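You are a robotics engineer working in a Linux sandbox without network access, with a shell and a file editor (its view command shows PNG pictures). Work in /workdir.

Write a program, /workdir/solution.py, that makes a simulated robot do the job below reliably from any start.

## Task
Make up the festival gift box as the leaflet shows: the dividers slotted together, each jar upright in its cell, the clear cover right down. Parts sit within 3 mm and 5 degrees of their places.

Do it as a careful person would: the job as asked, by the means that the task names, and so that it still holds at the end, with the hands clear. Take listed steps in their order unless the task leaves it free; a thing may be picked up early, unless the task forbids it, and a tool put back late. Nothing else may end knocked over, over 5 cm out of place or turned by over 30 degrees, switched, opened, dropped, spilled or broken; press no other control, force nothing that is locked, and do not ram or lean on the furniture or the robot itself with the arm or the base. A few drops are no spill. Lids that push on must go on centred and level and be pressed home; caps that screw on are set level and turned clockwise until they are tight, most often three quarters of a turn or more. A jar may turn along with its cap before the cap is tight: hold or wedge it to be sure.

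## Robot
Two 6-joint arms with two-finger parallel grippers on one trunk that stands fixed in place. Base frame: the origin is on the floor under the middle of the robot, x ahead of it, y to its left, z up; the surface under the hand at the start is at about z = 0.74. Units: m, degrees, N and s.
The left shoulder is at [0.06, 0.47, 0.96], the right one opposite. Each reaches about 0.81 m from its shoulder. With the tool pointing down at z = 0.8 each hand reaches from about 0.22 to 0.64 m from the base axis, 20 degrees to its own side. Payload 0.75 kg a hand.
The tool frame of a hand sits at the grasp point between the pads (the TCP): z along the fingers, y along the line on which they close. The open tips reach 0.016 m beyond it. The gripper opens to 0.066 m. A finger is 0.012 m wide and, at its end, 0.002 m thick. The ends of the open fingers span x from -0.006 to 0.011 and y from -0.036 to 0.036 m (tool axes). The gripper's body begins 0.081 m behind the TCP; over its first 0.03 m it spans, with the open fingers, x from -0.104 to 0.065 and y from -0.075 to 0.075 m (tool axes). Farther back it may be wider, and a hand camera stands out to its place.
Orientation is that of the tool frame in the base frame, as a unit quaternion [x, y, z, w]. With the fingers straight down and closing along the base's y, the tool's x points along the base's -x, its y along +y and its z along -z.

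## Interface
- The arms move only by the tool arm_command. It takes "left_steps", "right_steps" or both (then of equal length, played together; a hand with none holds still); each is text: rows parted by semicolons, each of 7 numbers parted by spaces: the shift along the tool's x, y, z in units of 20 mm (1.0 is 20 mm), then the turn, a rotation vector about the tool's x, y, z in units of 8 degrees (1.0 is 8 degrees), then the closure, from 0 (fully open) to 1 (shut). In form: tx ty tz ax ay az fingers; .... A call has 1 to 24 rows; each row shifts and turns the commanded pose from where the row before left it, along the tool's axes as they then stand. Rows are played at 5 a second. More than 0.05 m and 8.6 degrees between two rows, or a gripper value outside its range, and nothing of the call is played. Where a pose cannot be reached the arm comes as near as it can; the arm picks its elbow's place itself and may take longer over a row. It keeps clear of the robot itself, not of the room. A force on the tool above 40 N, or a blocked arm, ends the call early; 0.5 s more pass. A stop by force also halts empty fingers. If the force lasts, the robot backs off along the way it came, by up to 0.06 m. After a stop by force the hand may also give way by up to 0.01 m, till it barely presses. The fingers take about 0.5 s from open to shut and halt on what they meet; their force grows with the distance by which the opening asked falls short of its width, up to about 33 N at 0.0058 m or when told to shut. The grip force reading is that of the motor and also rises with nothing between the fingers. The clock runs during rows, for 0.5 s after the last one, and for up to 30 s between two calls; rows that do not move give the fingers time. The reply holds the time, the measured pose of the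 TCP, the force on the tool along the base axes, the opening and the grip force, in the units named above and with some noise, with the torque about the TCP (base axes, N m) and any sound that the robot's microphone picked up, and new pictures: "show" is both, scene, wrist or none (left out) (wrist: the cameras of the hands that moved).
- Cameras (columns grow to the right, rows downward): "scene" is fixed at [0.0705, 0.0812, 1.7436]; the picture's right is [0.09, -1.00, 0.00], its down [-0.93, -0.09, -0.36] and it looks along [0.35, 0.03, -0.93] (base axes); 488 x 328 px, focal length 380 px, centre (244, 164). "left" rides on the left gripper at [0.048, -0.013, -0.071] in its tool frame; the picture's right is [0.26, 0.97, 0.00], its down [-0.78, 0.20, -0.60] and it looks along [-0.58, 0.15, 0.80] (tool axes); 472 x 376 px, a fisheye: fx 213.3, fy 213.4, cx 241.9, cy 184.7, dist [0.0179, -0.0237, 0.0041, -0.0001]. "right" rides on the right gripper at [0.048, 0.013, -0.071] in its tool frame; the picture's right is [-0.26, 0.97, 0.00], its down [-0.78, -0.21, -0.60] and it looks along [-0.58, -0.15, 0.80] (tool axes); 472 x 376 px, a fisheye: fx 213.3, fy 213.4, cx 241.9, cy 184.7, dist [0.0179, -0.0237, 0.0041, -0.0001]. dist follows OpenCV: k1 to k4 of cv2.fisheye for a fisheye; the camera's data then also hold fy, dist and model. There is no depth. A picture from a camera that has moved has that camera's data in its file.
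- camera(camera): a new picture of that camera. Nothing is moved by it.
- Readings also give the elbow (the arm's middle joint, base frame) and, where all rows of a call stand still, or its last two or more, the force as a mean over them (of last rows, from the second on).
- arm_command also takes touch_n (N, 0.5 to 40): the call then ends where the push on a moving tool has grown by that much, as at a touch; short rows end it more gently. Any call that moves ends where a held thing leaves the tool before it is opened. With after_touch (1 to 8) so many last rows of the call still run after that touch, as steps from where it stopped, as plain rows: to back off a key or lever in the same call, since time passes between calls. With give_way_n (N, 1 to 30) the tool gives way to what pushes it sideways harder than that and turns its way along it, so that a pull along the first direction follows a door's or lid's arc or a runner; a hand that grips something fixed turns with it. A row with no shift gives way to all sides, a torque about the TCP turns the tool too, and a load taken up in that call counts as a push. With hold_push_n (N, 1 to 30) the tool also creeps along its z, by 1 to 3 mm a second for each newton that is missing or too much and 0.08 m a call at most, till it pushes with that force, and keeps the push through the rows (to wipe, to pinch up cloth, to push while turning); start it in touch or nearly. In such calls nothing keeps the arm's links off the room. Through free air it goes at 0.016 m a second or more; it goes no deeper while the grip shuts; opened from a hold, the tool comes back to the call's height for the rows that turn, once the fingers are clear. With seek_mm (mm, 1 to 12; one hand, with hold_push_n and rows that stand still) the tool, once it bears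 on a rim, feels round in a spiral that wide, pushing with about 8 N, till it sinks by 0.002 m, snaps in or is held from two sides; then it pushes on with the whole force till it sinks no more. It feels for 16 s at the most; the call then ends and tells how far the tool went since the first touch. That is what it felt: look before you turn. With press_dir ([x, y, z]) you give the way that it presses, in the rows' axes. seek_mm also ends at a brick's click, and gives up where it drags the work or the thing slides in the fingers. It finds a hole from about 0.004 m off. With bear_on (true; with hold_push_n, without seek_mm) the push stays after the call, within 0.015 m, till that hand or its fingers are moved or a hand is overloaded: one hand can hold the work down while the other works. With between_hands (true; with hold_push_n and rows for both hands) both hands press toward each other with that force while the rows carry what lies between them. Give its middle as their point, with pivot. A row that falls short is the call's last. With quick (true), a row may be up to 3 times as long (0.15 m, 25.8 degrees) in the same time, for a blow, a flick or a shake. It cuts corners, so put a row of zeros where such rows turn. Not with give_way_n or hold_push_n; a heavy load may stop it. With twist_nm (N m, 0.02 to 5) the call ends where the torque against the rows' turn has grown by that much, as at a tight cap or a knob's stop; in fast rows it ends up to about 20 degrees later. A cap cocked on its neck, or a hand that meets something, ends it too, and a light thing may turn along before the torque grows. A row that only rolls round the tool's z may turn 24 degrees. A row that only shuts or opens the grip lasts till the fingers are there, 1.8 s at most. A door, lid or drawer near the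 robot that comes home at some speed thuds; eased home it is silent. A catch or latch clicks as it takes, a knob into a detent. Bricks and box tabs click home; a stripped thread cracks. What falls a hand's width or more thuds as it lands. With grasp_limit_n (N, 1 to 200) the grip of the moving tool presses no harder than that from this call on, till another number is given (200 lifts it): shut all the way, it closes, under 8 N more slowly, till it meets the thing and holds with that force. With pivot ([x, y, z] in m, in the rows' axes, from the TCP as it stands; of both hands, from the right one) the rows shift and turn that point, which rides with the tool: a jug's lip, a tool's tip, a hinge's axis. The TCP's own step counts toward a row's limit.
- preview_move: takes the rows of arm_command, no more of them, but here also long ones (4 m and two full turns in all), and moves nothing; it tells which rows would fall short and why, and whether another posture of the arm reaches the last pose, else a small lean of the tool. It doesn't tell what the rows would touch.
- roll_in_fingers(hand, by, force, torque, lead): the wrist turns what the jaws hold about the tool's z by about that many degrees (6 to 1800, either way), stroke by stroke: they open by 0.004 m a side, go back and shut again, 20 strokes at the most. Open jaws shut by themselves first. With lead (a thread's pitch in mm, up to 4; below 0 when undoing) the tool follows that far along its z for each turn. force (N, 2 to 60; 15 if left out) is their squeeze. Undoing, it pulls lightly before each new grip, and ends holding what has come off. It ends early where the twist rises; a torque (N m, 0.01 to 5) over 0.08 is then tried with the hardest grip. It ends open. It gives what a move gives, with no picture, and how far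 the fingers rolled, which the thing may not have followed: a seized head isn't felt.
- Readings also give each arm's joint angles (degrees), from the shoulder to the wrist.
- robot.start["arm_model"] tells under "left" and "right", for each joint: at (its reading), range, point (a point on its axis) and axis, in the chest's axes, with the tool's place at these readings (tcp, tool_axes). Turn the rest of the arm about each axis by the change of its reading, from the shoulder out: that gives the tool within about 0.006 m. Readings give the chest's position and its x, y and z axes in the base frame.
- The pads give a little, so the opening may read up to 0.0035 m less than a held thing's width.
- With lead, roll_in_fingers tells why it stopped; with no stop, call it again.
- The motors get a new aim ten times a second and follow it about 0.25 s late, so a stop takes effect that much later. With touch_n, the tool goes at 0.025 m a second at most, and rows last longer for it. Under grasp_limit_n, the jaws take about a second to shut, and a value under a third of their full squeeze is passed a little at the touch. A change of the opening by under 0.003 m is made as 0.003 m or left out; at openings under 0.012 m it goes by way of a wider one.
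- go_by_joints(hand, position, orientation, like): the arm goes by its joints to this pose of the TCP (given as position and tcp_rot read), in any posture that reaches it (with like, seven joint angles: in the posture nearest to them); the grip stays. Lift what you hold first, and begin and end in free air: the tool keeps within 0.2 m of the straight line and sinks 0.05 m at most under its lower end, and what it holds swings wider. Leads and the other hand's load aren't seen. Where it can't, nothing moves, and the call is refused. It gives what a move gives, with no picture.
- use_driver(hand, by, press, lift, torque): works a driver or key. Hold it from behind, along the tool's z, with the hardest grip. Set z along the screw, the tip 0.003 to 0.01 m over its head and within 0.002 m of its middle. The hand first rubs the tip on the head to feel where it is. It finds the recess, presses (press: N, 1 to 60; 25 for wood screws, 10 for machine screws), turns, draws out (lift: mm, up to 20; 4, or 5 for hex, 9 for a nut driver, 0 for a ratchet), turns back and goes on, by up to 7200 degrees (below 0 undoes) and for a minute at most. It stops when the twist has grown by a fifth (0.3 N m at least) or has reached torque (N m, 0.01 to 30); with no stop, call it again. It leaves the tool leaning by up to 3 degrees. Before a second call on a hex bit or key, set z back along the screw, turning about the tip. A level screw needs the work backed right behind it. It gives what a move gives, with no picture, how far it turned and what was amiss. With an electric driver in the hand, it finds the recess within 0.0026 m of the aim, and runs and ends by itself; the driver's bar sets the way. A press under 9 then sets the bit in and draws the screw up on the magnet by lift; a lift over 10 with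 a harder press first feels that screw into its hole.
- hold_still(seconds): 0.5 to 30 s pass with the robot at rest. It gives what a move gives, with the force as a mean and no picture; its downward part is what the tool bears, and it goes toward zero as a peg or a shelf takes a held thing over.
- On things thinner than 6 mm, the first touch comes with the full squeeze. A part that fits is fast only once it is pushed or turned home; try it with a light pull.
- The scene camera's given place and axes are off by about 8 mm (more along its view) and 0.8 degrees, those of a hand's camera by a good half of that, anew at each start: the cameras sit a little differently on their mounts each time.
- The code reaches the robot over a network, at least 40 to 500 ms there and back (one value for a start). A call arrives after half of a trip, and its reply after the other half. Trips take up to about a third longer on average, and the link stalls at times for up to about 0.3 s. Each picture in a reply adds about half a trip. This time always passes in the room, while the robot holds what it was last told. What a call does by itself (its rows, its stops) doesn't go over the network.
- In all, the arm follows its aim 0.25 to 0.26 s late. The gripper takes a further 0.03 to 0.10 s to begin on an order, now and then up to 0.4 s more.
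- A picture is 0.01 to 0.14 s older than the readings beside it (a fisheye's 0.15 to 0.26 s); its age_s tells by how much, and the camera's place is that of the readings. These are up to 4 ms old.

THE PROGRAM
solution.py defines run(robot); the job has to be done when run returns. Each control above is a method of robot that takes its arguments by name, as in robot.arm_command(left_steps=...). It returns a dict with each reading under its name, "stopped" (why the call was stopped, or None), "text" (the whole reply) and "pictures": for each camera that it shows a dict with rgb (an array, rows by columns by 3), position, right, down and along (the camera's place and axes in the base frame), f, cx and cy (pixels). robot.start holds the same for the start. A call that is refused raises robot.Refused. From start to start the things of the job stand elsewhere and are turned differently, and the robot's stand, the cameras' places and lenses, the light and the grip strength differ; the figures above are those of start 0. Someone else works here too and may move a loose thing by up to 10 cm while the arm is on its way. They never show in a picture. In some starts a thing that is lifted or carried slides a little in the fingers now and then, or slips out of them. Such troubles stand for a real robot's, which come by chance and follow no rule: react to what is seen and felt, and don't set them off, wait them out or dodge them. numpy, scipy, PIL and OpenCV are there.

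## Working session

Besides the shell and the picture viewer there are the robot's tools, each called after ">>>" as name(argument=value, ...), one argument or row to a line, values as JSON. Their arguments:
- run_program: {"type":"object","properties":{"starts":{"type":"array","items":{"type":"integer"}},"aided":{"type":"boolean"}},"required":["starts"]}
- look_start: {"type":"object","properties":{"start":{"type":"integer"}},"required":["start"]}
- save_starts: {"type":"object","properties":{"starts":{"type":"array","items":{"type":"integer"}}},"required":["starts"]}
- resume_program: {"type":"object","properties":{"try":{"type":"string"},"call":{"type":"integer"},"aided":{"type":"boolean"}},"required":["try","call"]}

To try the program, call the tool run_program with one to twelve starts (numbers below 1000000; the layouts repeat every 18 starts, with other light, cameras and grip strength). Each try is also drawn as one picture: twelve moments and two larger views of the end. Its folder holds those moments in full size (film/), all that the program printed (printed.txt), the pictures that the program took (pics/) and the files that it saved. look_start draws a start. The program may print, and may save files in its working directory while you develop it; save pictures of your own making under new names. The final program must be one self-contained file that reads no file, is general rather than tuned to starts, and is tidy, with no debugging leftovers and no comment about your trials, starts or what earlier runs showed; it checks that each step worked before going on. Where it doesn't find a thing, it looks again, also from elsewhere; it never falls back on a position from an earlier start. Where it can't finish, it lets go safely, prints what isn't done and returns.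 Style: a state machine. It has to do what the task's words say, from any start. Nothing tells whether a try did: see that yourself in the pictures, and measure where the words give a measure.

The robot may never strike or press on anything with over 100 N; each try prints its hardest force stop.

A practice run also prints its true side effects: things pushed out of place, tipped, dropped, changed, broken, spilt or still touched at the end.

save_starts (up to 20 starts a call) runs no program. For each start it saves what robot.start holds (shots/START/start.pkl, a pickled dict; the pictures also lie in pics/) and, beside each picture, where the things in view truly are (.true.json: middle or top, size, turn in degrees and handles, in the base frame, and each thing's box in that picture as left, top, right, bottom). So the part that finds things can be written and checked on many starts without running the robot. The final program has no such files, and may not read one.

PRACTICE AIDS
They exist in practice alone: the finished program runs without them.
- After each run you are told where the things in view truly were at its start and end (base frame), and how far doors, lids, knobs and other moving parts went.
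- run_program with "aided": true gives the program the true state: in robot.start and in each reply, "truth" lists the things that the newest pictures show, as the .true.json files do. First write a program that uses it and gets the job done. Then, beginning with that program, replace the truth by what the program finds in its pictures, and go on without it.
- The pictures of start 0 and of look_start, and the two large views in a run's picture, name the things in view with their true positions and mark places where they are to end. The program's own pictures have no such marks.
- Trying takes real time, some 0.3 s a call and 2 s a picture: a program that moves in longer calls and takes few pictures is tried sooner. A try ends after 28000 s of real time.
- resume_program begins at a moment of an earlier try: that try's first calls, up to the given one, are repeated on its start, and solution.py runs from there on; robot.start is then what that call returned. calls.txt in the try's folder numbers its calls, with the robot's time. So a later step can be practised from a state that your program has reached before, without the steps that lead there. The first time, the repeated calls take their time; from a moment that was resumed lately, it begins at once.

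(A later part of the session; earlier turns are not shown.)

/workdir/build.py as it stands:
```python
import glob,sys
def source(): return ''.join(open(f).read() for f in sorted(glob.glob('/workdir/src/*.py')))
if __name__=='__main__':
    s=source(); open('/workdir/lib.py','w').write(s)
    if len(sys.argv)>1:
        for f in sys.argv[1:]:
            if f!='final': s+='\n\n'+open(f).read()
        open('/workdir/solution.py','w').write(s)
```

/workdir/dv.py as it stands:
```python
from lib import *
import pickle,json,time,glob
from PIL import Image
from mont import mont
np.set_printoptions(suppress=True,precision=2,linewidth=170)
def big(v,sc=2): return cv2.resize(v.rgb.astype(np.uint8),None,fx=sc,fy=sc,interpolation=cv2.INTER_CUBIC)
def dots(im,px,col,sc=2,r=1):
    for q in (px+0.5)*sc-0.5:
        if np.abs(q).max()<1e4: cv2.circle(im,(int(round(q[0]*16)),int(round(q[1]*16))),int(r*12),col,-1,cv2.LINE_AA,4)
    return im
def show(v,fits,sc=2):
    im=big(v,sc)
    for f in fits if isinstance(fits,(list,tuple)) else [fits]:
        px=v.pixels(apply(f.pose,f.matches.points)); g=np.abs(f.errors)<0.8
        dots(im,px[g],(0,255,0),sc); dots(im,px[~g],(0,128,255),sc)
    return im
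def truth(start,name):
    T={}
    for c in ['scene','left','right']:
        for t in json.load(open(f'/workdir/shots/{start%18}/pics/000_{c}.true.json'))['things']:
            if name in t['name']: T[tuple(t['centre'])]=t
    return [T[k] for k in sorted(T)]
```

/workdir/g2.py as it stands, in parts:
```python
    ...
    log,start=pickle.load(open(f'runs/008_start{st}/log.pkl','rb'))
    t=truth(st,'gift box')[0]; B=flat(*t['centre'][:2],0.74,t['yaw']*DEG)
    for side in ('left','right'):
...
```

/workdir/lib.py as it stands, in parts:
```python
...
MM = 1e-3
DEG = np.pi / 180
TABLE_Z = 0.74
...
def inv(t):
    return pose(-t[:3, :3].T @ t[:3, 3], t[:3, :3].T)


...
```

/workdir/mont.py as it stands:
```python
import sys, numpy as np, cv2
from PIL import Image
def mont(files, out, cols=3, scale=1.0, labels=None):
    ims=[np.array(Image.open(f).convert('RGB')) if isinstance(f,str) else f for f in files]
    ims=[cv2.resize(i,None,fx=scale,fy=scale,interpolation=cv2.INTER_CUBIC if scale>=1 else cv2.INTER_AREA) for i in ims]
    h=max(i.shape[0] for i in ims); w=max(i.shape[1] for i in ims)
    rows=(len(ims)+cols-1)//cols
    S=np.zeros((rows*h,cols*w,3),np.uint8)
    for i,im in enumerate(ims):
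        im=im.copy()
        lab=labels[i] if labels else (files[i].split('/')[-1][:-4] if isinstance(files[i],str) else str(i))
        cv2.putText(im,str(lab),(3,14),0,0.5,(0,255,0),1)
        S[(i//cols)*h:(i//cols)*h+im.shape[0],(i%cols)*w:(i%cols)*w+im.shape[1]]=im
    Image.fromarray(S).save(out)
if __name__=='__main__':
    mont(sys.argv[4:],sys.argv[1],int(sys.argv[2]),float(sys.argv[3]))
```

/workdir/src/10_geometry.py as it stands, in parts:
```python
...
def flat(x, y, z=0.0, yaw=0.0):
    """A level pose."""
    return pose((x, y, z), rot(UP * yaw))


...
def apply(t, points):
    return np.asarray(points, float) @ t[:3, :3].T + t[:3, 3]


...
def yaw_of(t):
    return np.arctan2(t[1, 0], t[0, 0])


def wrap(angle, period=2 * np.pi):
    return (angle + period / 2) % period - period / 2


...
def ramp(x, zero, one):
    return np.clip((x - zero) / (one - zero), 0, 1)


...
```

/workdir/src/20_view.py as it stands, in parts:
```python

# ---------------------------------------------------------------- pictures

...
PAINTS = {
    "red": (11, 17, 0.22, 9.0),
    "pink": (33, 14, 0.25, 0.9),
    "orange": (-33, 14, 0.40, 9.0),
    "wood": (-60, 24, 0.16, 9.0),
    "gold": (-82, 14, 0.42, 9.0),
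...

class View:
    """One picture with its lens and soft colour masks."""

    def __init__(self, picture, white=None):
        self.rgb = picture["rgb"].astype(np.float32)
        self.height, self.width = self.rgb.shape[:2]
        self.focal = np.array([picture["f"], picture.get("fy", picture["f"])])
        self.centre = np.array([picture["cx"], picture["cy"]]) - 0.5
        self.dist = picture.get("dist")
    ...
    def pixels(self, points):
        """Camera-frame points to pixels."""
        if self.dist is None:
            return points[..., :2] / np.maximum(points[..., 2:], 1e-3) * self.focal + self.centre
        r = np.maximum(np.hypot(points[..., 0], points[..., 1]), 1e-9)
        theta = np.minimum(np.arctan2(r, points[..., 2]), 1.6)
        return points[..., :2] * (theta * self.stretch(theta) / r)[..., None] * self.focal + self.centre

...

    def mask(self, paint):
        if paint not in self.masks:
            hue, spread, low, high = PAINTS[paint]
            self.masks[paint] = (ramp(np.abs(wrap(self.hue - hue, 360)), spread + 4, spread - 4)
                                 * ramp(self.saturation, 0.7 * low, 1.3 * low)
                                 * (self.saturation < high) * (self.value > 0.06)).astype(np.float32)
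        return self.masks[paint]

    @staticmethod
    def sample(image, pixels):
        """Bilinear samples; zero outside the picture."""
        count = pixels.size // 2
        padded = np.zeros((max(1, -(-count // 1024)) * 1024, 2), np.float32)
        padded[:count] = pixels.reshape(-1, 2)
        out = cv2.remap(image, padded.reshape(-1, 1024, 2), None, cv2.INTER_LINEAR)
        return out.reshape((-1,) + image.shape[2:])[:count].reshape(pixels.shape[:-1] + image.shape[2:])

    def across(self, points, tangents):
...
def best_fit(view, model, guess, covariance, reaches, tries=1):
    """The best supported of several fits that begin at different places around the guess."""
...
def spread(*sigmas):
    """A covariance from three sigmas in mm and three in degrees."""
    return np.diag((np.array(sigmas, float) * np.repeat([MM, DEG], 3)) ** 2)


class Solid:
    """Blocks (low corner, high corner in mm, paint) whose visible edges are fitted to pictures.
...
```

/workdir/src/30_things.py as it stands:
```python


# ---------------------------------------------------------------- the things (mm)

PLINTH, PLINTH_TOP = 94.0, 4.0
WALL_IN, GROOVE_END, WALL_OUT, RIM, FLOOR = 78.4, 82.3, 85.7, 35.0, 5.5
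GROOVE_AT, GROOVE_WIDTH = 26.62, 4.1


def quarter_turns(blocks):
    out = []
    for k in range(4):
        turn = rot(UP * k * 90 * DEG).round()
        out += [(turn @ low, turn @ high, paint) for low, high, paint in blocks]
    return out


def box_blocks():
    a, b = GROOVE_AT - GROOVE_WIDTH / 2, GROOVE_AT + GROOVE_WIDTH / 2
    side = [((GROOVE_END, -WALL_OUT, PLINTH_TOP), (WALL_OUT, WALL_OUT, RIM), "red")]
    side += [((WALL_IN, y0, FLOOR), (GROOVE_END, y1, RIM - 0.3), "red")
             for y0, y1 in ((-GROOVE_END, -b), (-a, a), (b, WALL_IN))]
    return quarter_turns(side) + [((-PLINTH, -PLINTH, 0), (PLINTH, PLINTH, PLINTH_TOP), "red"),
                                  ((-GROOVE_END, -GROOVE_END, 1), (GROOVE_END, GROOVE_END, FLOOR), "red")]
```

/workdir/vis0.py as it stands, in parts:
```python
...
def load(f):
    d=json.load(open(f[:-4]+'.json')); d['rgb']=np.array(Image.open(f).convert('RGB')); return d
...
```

View /workdir/v/a.png

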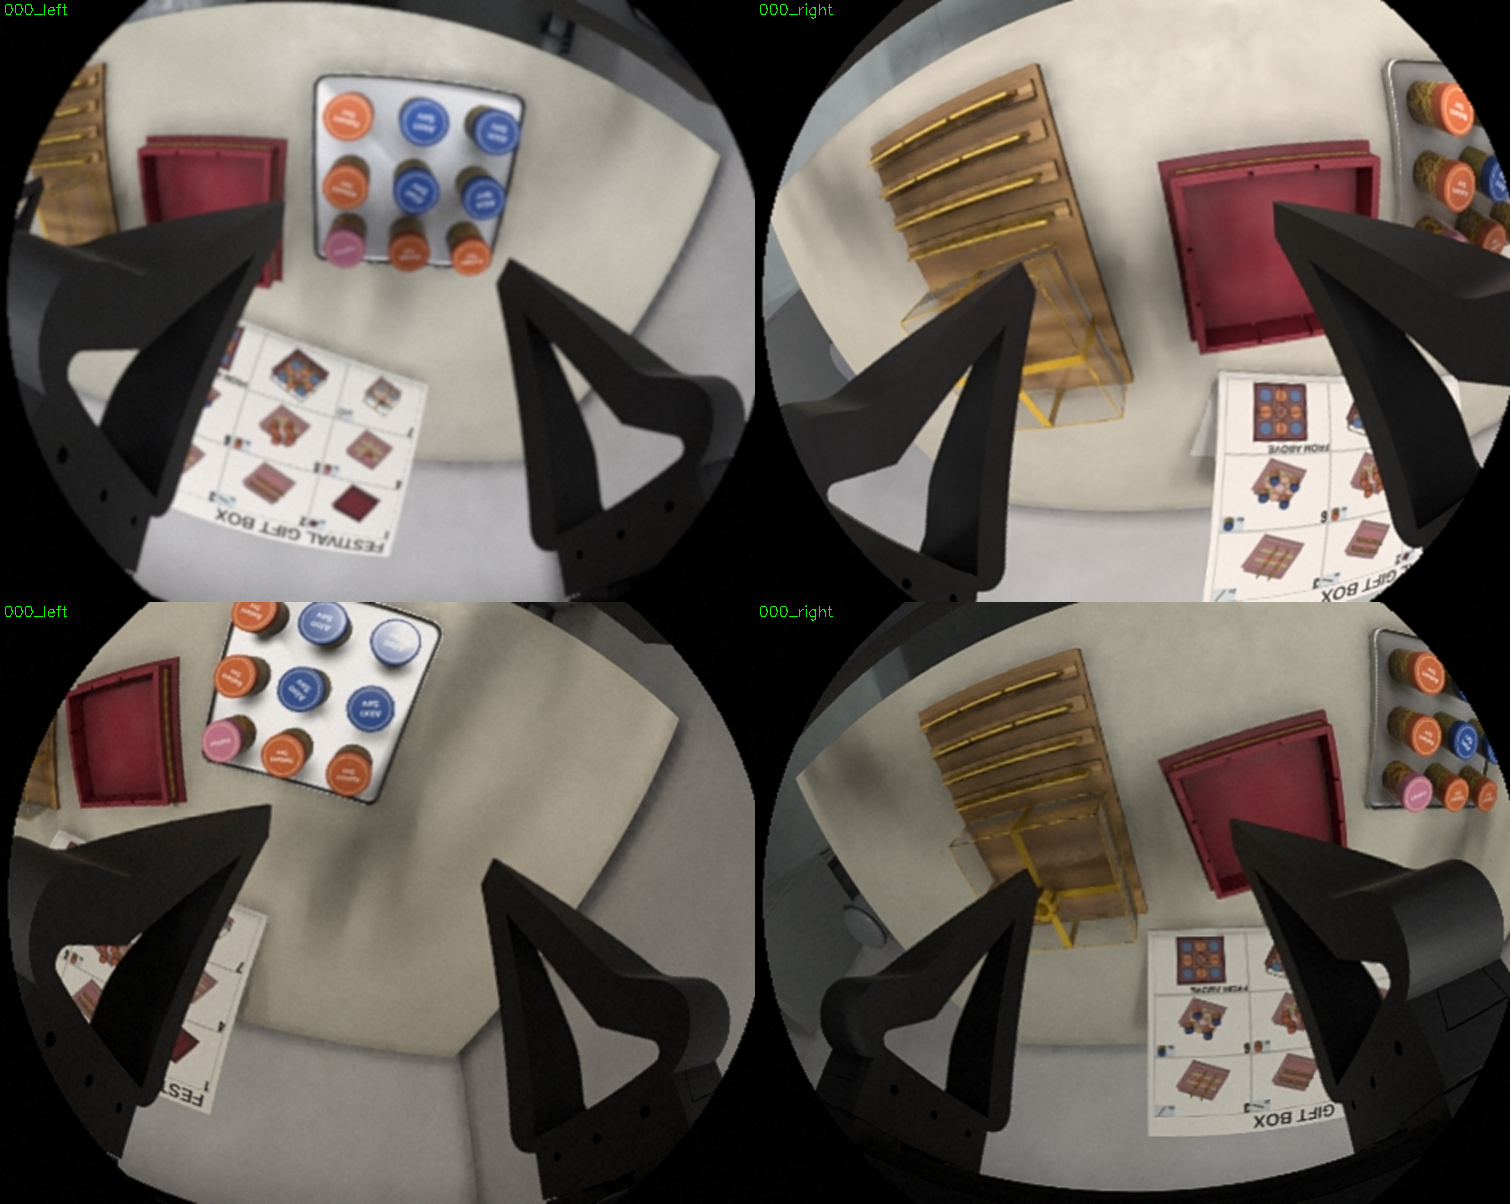

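```bash
cd /workdir; python3 build.py; cat > g3.py <<'E'
from dv import *
log,start=pickle.load(open(f'runs/008_start0/log.pkl','rb'))
ims=[]
for side in ('left','right'):
    w=View(start['pictures'][side]).white; print(side,w)
    L=[l for l in log if l['side']==side and l['d'].get('pictures')]
    for l in L[:24:4]: print('  ',View(l['d']['pictures'][side]).white)
    v=View(L[5]['d']['pictures'][side],w)
    ims+=[v.rgb.astype(np.uint8),np.repeat((v.mask('red')*255).astype(np.uint8)[...,None],3,2),np.repeat((v.open*255).astype(np.uint8)[...,None],3,2)]
mont(ims,'v/a.png',3,1)
E
python3 g3.py
```

```text
left [180.77 176.42 165.97]
   [200.91 195.51 183.58]
   [193.73 187.62 175.23]
   [199.86 193.69 181.07]
   [178.11 172.56 160.98]
   [200.51 194.34 182.77]
   [172.83 167.24 157.06]
right [201.86 191.47 176.94]
   [193.92 184.38 169.8 ]
   [190.1  181.04 167.06]
   [173.59 165.17 151.03]
   [190.84 180.28 165.45]
   [219.77 209.4  193.47]
   [199.31 189.25 173.08]
```

View /workdir/v/a.png

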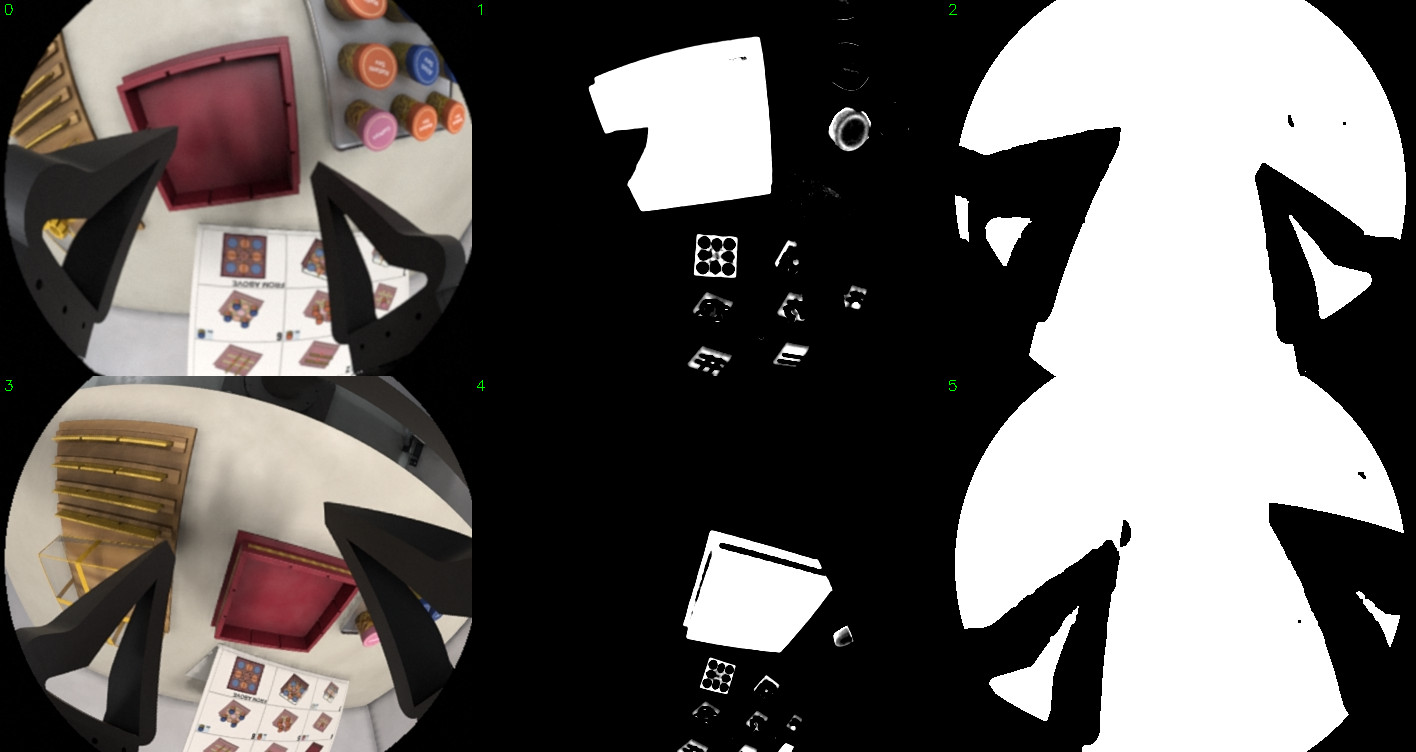

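```bash
cd /workdir; cat > g3.py <<'E'
from dv import *
box=Solid(box_blocks())
log,start=pickle.load(open(f'runs/008_start0/log.pkl','rb'))
t=truth(0,'gift box')[0]; B=flat(*t['centre'][:2],0.74,t['yaw']*DEG); print(t)
ims=[]
for side in ('left','right'):
    w=View(start['pictures'][side]).white
    L=[l for l in log if l['side']==side and l['d'].get('pictures')]
    for l in (L[5],L[9]):
        v=View(l['d']['pictures'][side],w)
        f=best_fit(v,box,inv(v.read_pose)@B,spread(15,15,10,3,3,3),(30,20,12,8,4,2,2),tries=4)
        im=show(v,f); dots(im,v.pixels(apply(inv(v.read_pose)@B,box.points)),(0,0,255),r=0.7)
        print(f.share,f.support,f.six/np.repeat([MM,DEG],3),[x['centre'] for x in l['d']['truth'] if x['name']=='gift box'])
        ims.append(im[:560,100:800])
mont(ims,'v/a.png',2,1)
E
python3 g3.py
```

```text
{'name': 'gift box', 'centre': [0.461, 0.048, 0.757], 'size': [0.188, 0.188, 0.035], 'yaw': -90.0, 'tilt': 0, 'foot_top_z': [0.74, 0.775], 'box': [251, 71, 398, 222]}
0.5582751288750726 275.2296385354108 [-8.32  2.13 -0.09 -0.56  0.19  4.59] [[0.461, 0.048, 0.757]]
0.6831726441266155 401.0223421023233 [-21.91   1.24  -1.8    0.53  -0.13   4.62] [[0.461, 0.048, 0.757]]
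0.42396099610002597 317.1228250828194 [-18.01   9.88  10.29   2.06   1.76  -1.82] [[0.461, 0.048, 0.757]]
0.6822730916931863 416.1865859328436 [-0.99 15.87  5.28  3.59  0.36 -3.02] [[0.461, 0.048, 0.757]]
```

View /workdir/v/a.png

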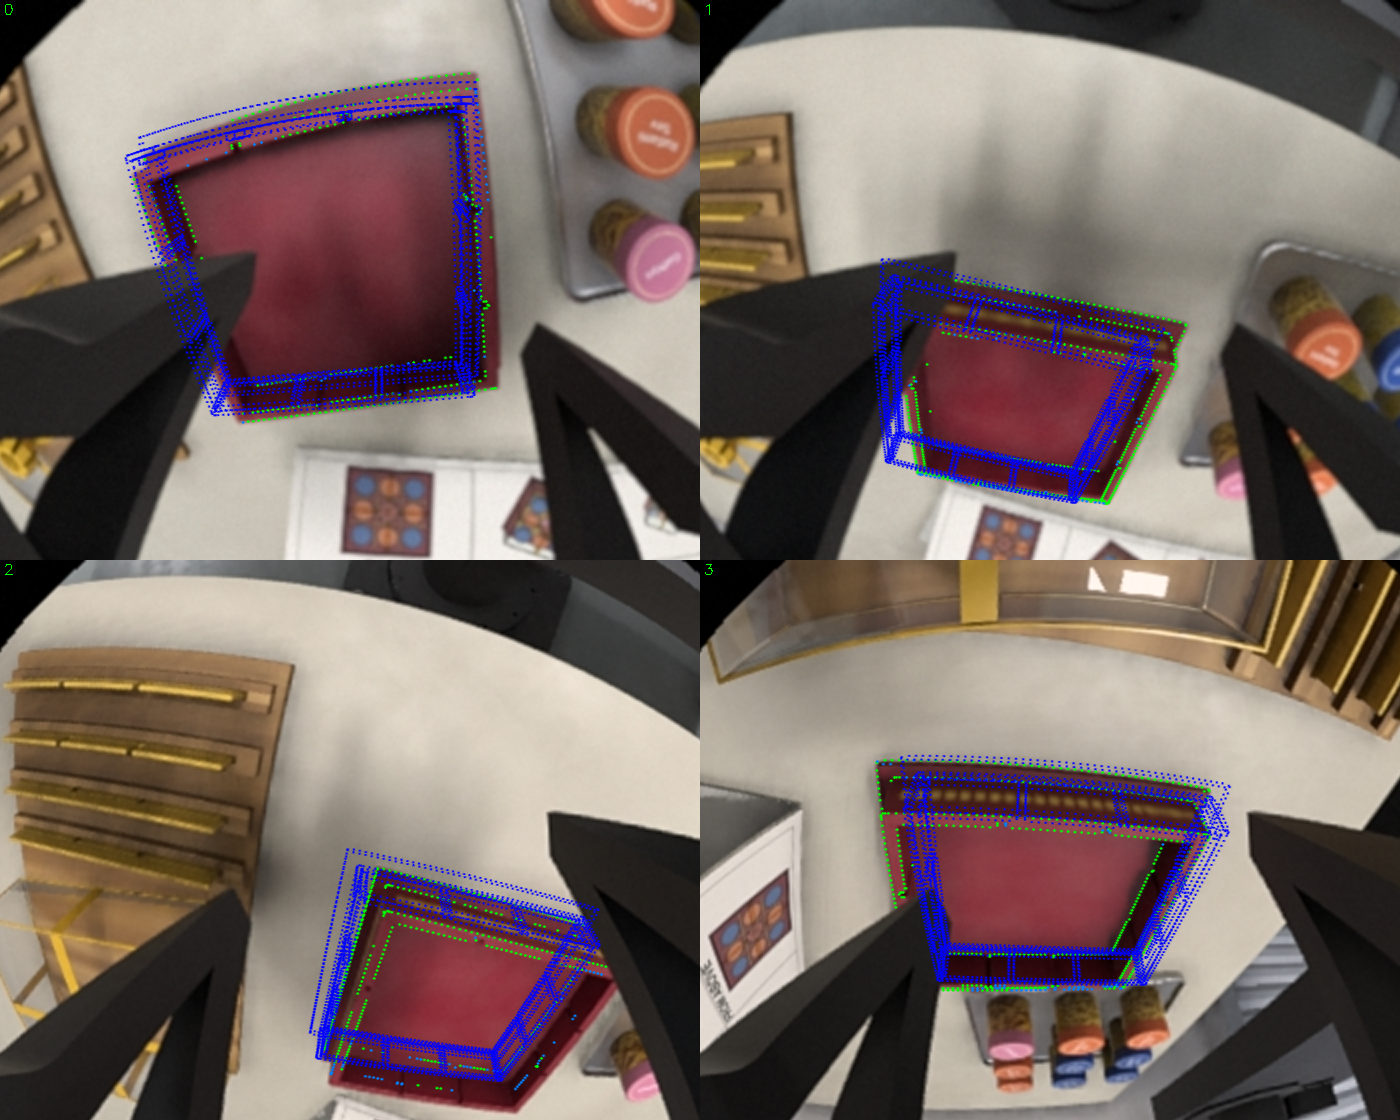

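```bash
cd /workdir; cat > src/25_plan.py <<'E'


# ---------------------------------------------------------------- searching the table from above

CELL = 2.5 * MM
PLAN_X, PLAN_Y = np.arange(0.15, 0.78, CELL), np.arange(-0.56, 0.60, CELL)


def plan(view, camera, image, height):
    """The image as it lies on the level plane that many mm over the table, and where that plane is seen."""
    x, y = np.meshgrid(PLAN_X, PLAN_Y, indexing="ij")
    pixels = view.pixels(apply(inv(camera), np.stack([x, y, np.full_like(x, TABLE_Z + height * MM)], -1)))
    seen = view.sample(view.open, pixels)
    return view.sample(image, pixels) * seen, seen


def footprint(view, camera, image, heights):
    """1 where the image is set at all of these heights, -1 where it is clear at any, 0 where unseen."""
    plans = [plan(view, camera, image, height) for height in heights]
    return np.min([value for value, _ in plans], 0) - np.max([seen - value for value, seen in plans], 0)


def search(evidence, shape, size, yaws):
    """Score (1 at best) and level pose at which shape(x, y), in mm and within size, suits the evidence best."""
    axis = np.arange(-int(size * MM / CELL), int(size * MM / CELL) + 1) * CELL / MM
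    x, y = np.meshgrid(axis, axis, indexing="ij")
    best = (-9.0, None)
    for yaw in yaws:
        c, s = np.cos(yaw), np.sin(yaw)
        kernel = shape(c * x + s * y, c * y - s * x).astype(np.float32)
        kernel /= 2 * np.where(kernel > 0, kernel[kernel > 0].sum(), -kernel[kernel < 0].sum())
        _, score, _, (j, i) = cv2.minMaxLoc(cv2.filter2D(evidence, -1, kernel, borderType=cv2.BORDER_CONSTANT))
        if score > best[0]:
            best = (score, flat(PLAN_X[i], PLAN_Y[j], TABLE_Z, yaw))
    return best
E
cat >> src/30_things.py <<'E'


def search_box(view, camera):
    def shape(x, y):
        r = np.maximum(np.abs(x), np.abs(y))
        return 1.0 * ((r > 74) & (r < 88)) - 1.0 * ((r > 93) & (r < 108))

    return search(footprint(view, camera, view.mask("red"), (2, RIM)), shape, 150, np.arange(-45, 45, 3) * DEG)
E
python3 build.py; cat > g2.py <<'E'
from dv import *
box=Solid(box_blocks())
out={}
for st in (0,4,13):
    log,start=pickle.load(open(f'runs/008_start{st}/log.pkl','rb'))
    t=truth(st,'gift box')[0]; B=flat(*t['centre'][:2],0.74,t['yaw']*DEG)
    for side in ('left','right'):
        white=View(start['pictures'][side]).white; res=[]; sc=[]
        t0=time.time()
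        for l in log:
            if l['side']!=side or not l['d'].get('pictures'): continue
            v=View(l['d']['pictures'][side],white)
            s,G=search_box(v,v.read_pose); sc.append(s)
            G=G@flat(0,0,0,round((yaw_of(B)-yaw_of(G))/(np.pi/2))*np.pi/2)
            f=best_fit(v,box,inv(v.read_pose)@G,spread(6,6,10,3,3,3),(12,8,5,3,2,2),tries=4)
            res.append((l,v.read_pose,f.pose,f.info,f.share,f.support))
        print(st,side,'share',np.array([r[4] for r in res]),'search',min(sc),np.median(sc),time.time()-t0)
        out[st,side]=(res,B,start['arm_model'][side])
pickle.dump(out,open('g2.pkl','wb'))
E
python3 g2.py
```

```text
0 left share [0.72 0.67 0.74 0.66 0.62 0.81 0.84 0.69 0.64 0.68 0.64 0.68 0.79 0.86 0.84 0.85 0.74 0.76 0.8  0.58 0.79 0.62 0.6  0.63 0.79 0.74 0.88 0.67] search 0.48737794160842896 0.6777338981628418 11.81456971168518
0 right share [0.3  0.34 0.33 0.54 0.36 0.41 0.41 0.36 0.47 0.68 0.29 0.38 0.36 0.37 0.4  0.39 0.69 0.35 0.77 0.34 0.38 0.55 0.57 0.47 0.33 0.72 0.43 0.55] search 0.43893179297447205 0.6318507790565491 12.037452936172485
4 left share [0.71 0.63 0.76 0.69 0.63 0.85 0.83 0.85 0.65 0.67 0.68 0.72 0.88 0.88 0.88 0.88 0.71 0.78 0.78 0.65 0.79 0.71 0.72 0.72 0.78 0.77 0.88 0.74] search 0.4829104542732239 0.7169653475284576 11.480940103530884
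4 right share [0.6  0.32 0.64 0.8  0.76 0.34 0.35 0.35 0.73 0.31 0.64 0.5  0.41 0.3  0.65 0.34 0.78 0.64 0.79 0.64 0.7  0.72 0.77 0.61 0.28 0.77 0.46 0.73] search 0.37109774351119995 0.5190388858318329 11.233708620071411
13 left share [0.64 0.73 0.81 0.72 0.59 0.84 0.83 0.84 0.7  0.68 0.61 0.74 0.91 0.9  0.87 0.88 0.79 0.78 0.6  0.61 0.87 0.64 0.61 0.65 0.81 0.77 0.88 0.66] search 0.37074747681617737 0.7408119142055511 11.116960525512695
13 right share [0.52 0.69 0.71 0.9  0.71 0.77 0.75 0.75 0.82 0.73 0.51 0.7  0.72 0.72 0.68 0.71 0.8  0.64 0.83 0.62 0.57 0.65 0.86 0.65 0.72 0.74 0.68 0.87] search 0.41578376293182373 0.5533836781978607 11.517533302307129
```

```bash
cd /workdir; cat > g3.py <<'E'
from dv import *
box=Solid(box_blocks())
ims=[]
for st,ks in ((0,(0,2,5)),(4,(1,5,9))):
  log,start=pickle.load(open(f'runs/008_start{st}/log.pkl','rb'))
  side='right'
  w=View(start['pictures'][side]).white
  L=[l for l in log if l['side']==side and l['d'].get('pictures')]
  for k in ks:
        v=View(L[k]['d']['pictures'][side],w)
        s,G=search_box(v,v.read_pose)
        f=best_fit(v,box,inv(v.read_pose)@G,spread(6,6,10,3,3,3),(12,8,5,3,2,2),tries=4)
        im=show(v,f,3); c=v.pixels(inv(v.read_pose)[:3]@G[:,3])*3
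        dots(im,v.pixels(apply(inv(v.read_pose)@G,box.points[box.points[:,2]>0.0349])),(0,0,255),3,r=0.7)
        print(s,f.share,f.support,f.six/np.repeat([MM,DEG],3))
        x,y=np.maximum(c.astype(int)-250,0)
        ims.append(im[y:y+500,x:x+500])
mont(ims,'v/a.png',3,1)
E
python3 g3.py
```

```text
0.48069730401039124 0.3052367465120713 233.50611108173453 [-10.23  -2.77   8.43   3.88   0.09   4.51]
0.5176056623458862 0.2739044893992694 190.08971564309297 [ -9.08 -14.79 -15.14   5.76   0.95  -0.81]
0.6455860733985901 0.4140026257713264 314.64199558620805 [-9.47 -4.85  8.95  2.97 -2.59 -1.22]
0.418882817029953 0.31854738156189377 181.25346010871755 [-4.04 -1.33  7.08  4.46  0.95  2.33]
0.46447935700416565 0.34299087189594357 194.81881523689594 [ 7.91 -2.52 -4.01  0.62 -2.64  0.05]
0.7765235900878906 0.33840353836585396 215.56305393904898 [ -4.78 -20.5   -6.69   0.84   0.77   0.43]
```

View /workdir/v/a.png

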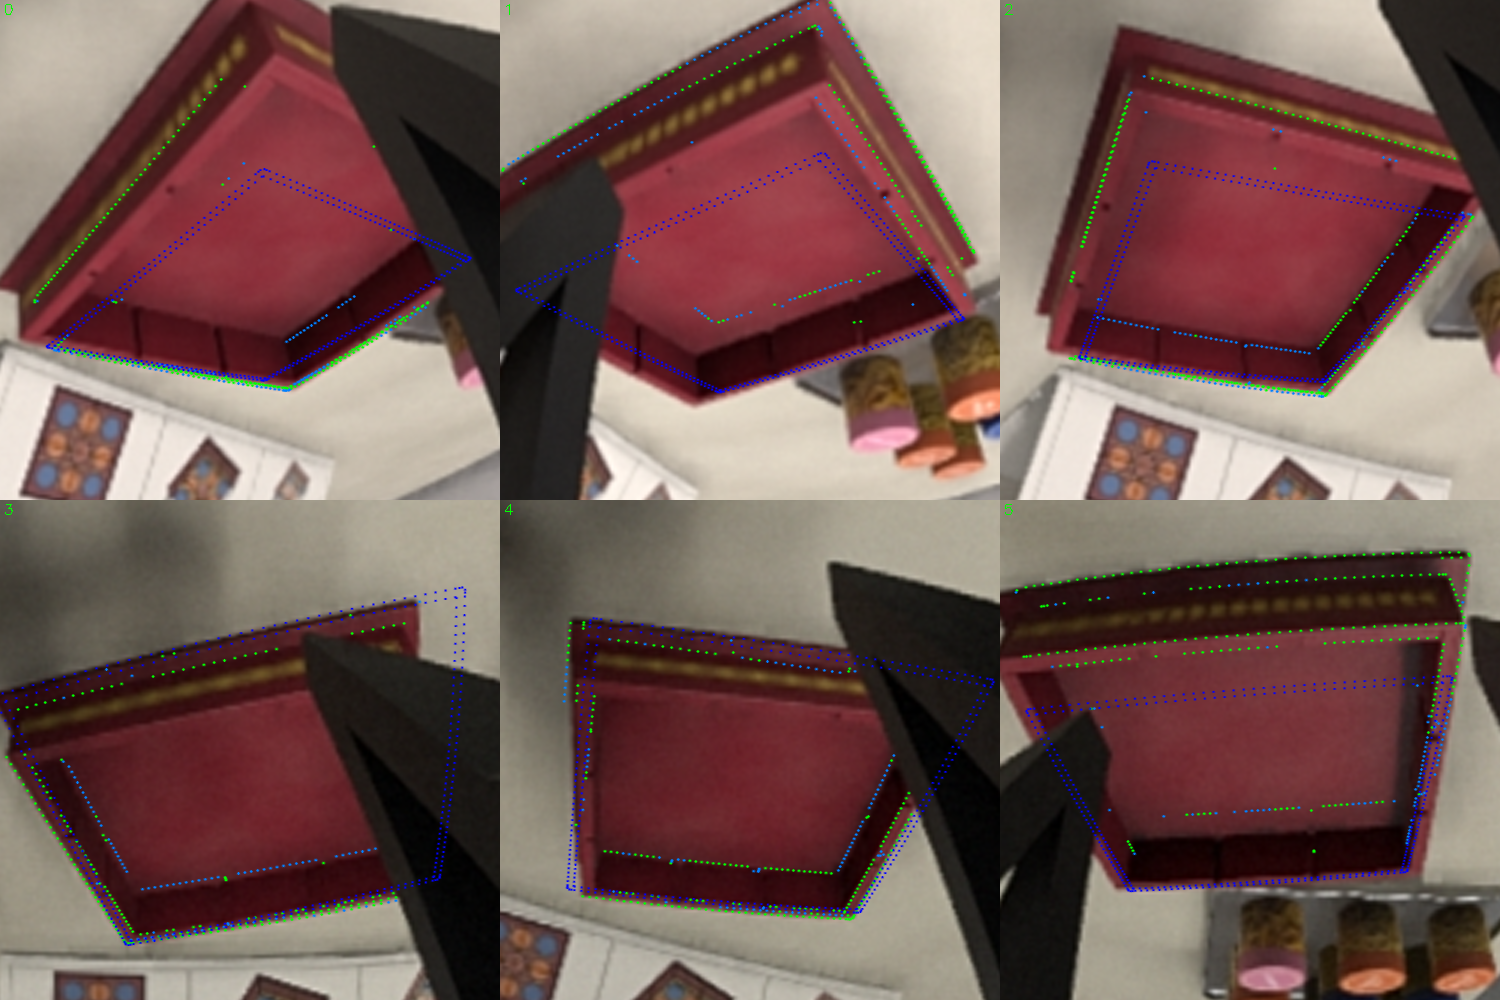

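```bash
cd /workdir; python3 - <<'E'
s=open('src/20_view.py').read()
old=s[s.index("    def mask(self, paint):"):s.index("    @staticmethod\n    def sample")]
new='''    def mask(self, paint):
        if paint not in self.masks:
            hue, spread, low, high = PAINTS[paint]
            mask = (ramp(np.abs(wrap(self.hue - hue, 360)), spread + 4, spread - 4)
                    * ramp(self.saturation, 0.7 * low, 1.3 * low)
                    * (self.saturation < high) * (self.value > 0.06)).astype(np.float32)
            if paint == "red":
                # The gold band round the box counts as box.
                closed = cv2.morphologyEx(mask, cv2.MORPH_CLOSE, disc(9))
                mask = np.maximum(mask, closed * ramp(self.saturation, 0.2, 0.3)).astype(np.float32)
            self.masks[paint] = mask
        return self.masks[paint]

'''
s=s.replace(old,new)
s=s.replace('''class View:''','''def disc(radius):
    return cv2.getStructuringElement(cv2.MORPH_ELLIPSE, (2 * radius + 1, 2 * radius + 1))


class View:''')
open('src/20_view.py','w').write(s)
E
python3 build.py; python3 g2.py; python3 g3.py
```

```text
0 left share [0.72 0.71 0.74 0.66 0.63 0.81 0.84 0.69 0.64 0.68 0.66 0.68 0.79 0.86 0.84 0.85 0.75 0.82 0.81 0.58 0.81 0.61 0.6  0.63 0.83 0.75 0.88 0.68] search 0.6248459815979004 0.7765305638313293 12.781595945358276
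0 right share [0.27 0.41 0.34 0.6  0.72 0.45 0.44 0.46 0.5  0.68 0.39 0.32 0.73 0.38 0.42 0.4  0.77 0.68 0.77 0.66 0.48 0.47 0.48 0.5  0.73 0.73 0.41 0.57] search 0.4864179790019989 0.5303770005702972 14.242832899093628
4 left share [0.71 0.66 0.76 0.7  0.64 0.85 0.83 0.85 0.68 0.68 0.7  0.72 0.89 0.88 0.88 0.89 0.74 0.82 0.81 0.65 0.81 0.71 0.72 0.71 0.83 0.79 0.91 0.76] search 0.5595873594284058 0.8042453229427338 12.722057104110718
4 right share [0.56 0.32 0.65 0.85 0.76 0.34 0.4  0.35 0.73 0.71 0.65 0.49 0.41 0.3  0.65 0.29 0.81 0.64 0.81 0.64 0.74 0.52 0.79 0.75 0.29 0.78 0.45 0.75] search 0.40171730518341064 0.5857564210891724 11.449313879013062
13 left share [0.64 0.78 0.82 0.72 0.63 0.84 0.83 0.84 0.72 0.68 0.65 0.74 0.91 0.9  0.87 0.88 0.82 0.85 0.87 0.65 0.88 0.65 0.62 0.66 0.87 0.83 0.92 0.7 ] search 0.5060979723930359 0.8093238174915314 10.700534105300903
13 right share [0.52 0.69 0.71 0.92 0.71 0.77 0.75 0.75 0.85 0.73 0.56 0.7  0.73 0.72 0.68 0.71 0.81 0.65 0.84 0.64 0.57 0.87 0.87 0.7  0.72 0.74 0.68 0.9 ] search 0.4910714328289032 0.6347781419754028 10.710264682769775
0.5131779909133911 0.27211972966390585 217.15154427179687 [-6.68  3.5   8.43  2.76  0.83  3.32]
0.4869125485420227 0.31757944734019367 211.82549137590917 [-0.2  -4.65  8.05 -1.64 -1.68 -2.96]
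0.5141840577125549 0.7870010441060195 575.2977632415002 [-5.54  1.67 23.6   2.5  -3.72  1.07]
0.4363645017147064 0.3154250857610888 180.42314905534278 [-4.09 -1.35  7.08  4.5   0.96  2.33]
0.4793640077114105 0.33854740395292093 192.29492544525908 [ 7.83 -2.54 -3.95  0.61 -2.62  0.05]
0.6216947436332703 0.7081878040983507 456.0729458393379 [-0.12  0.18 11.21  4.4   1.94  1.46]
```

View /workdir/v/a.png

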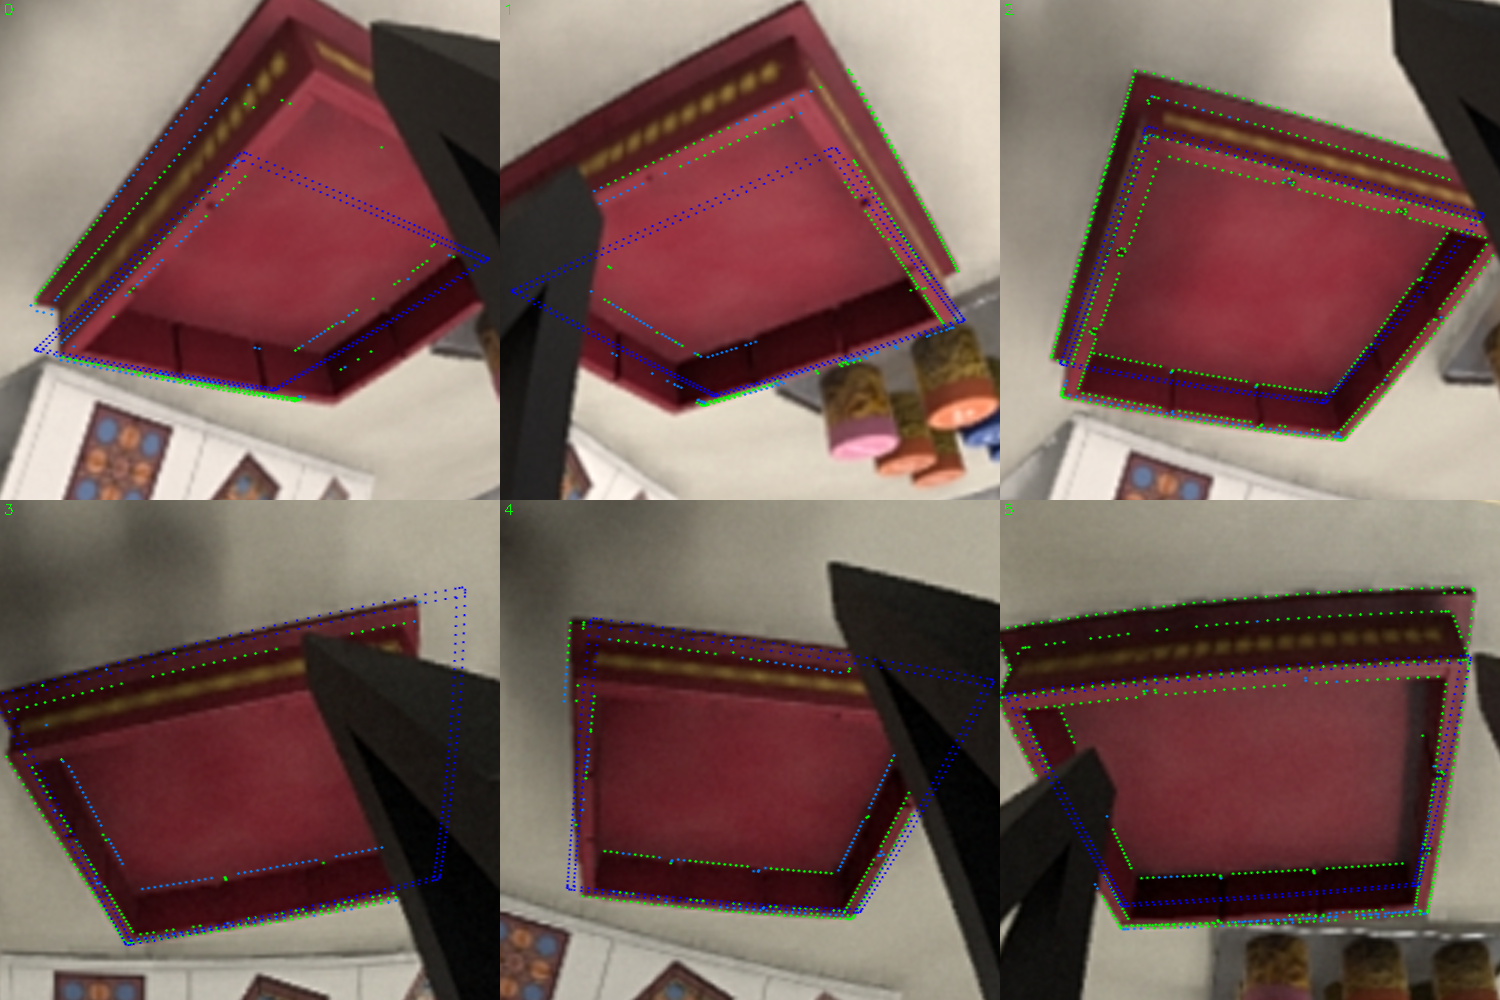

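```bash
cd /workdir; sed -i 's/spread(6,6,10,3,3,3),(12,8,5,3,2,2),tries=4/spread(15,15,20,3,3,4),(30,24,18,12,8,5,3,2,2),tries=4/' g2.py g3.py; python3 g2.py
```

```text
0 left share [0.73 0.71 0.74 0.65 0.64 0.81 0.84 0.77 0.64 0.68 0.67 0.68 0.33 0.86 0.84 0.85 0.75 0.81 0.81 0.58 0.81 0.61 0.59 0.63 0.84 0.75 0.88 0.69] search 0.6248459815979004 0.7765305638313293 12.863778829574585
0 right share [0.25 0.32 0.72 0.6  0.72 0.79 0.42 0.79 0.53 0.68 0.51 0.22 0.73 0.35 0.38 0.34 0.77 0.67 0.78 0.66 0.59 0.54 0.52 0.52 0.73 0.73 0.31 0.57] search 0.4864179790019989 0.5303770005702972 13.555497884750366
4 left share [0.7  0.66 0.76 0.69 0.64 0.85 0.83 0.85 0.68 0.67 0.7  0.72 0.89 0.88 0.88 0.89 0.74 0.82 0.81 0.66 0.81 0.71 0.72 0.72 0.83 0.79 0.91 0.76] search 0.5595873594284058 0.8042453229427338 13.264596462249756
4 right share [0.71 0.7  0.65 0.85 0.76 0.68 0.71 0.69 0.73 0.71 0.65 0.68 0.72 0.67 0.66 0.7  0.81 0.64 0.81 0.64 0.74 0.81 0.79 0.76 0.74 0.78 0.72 0.75] search 0.40171730518341064 0.5857564210891724 13.578907012939453
13 left share [0.64 0.78 0.82 0.72 0.63 0.84 0.83 0.84 0.72 0.68 0.65 0.74 0.91 0.9  0.86 0.88 0.82 0.85 0.87 0.65 0.88 0.65 0.62 0.66 0.87 0.83 0.92 0.7 ] search 0.5060979723930359 0.8093238174915314 13.08754277229309
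13 right share [0.71 0.7  0.71 0.92 0.72 0.77 0.76 0.75 0.86 0.73 0.66 0.74 0.74 0.72 0.71 0.71 0.81 0.68 0.84 0.66 0.68 0.87 0.88 0.87 0.72 0.74 0.7  0.9 ] search 0.4910714328289032 0.6347781419754028 13.529317855834961
```

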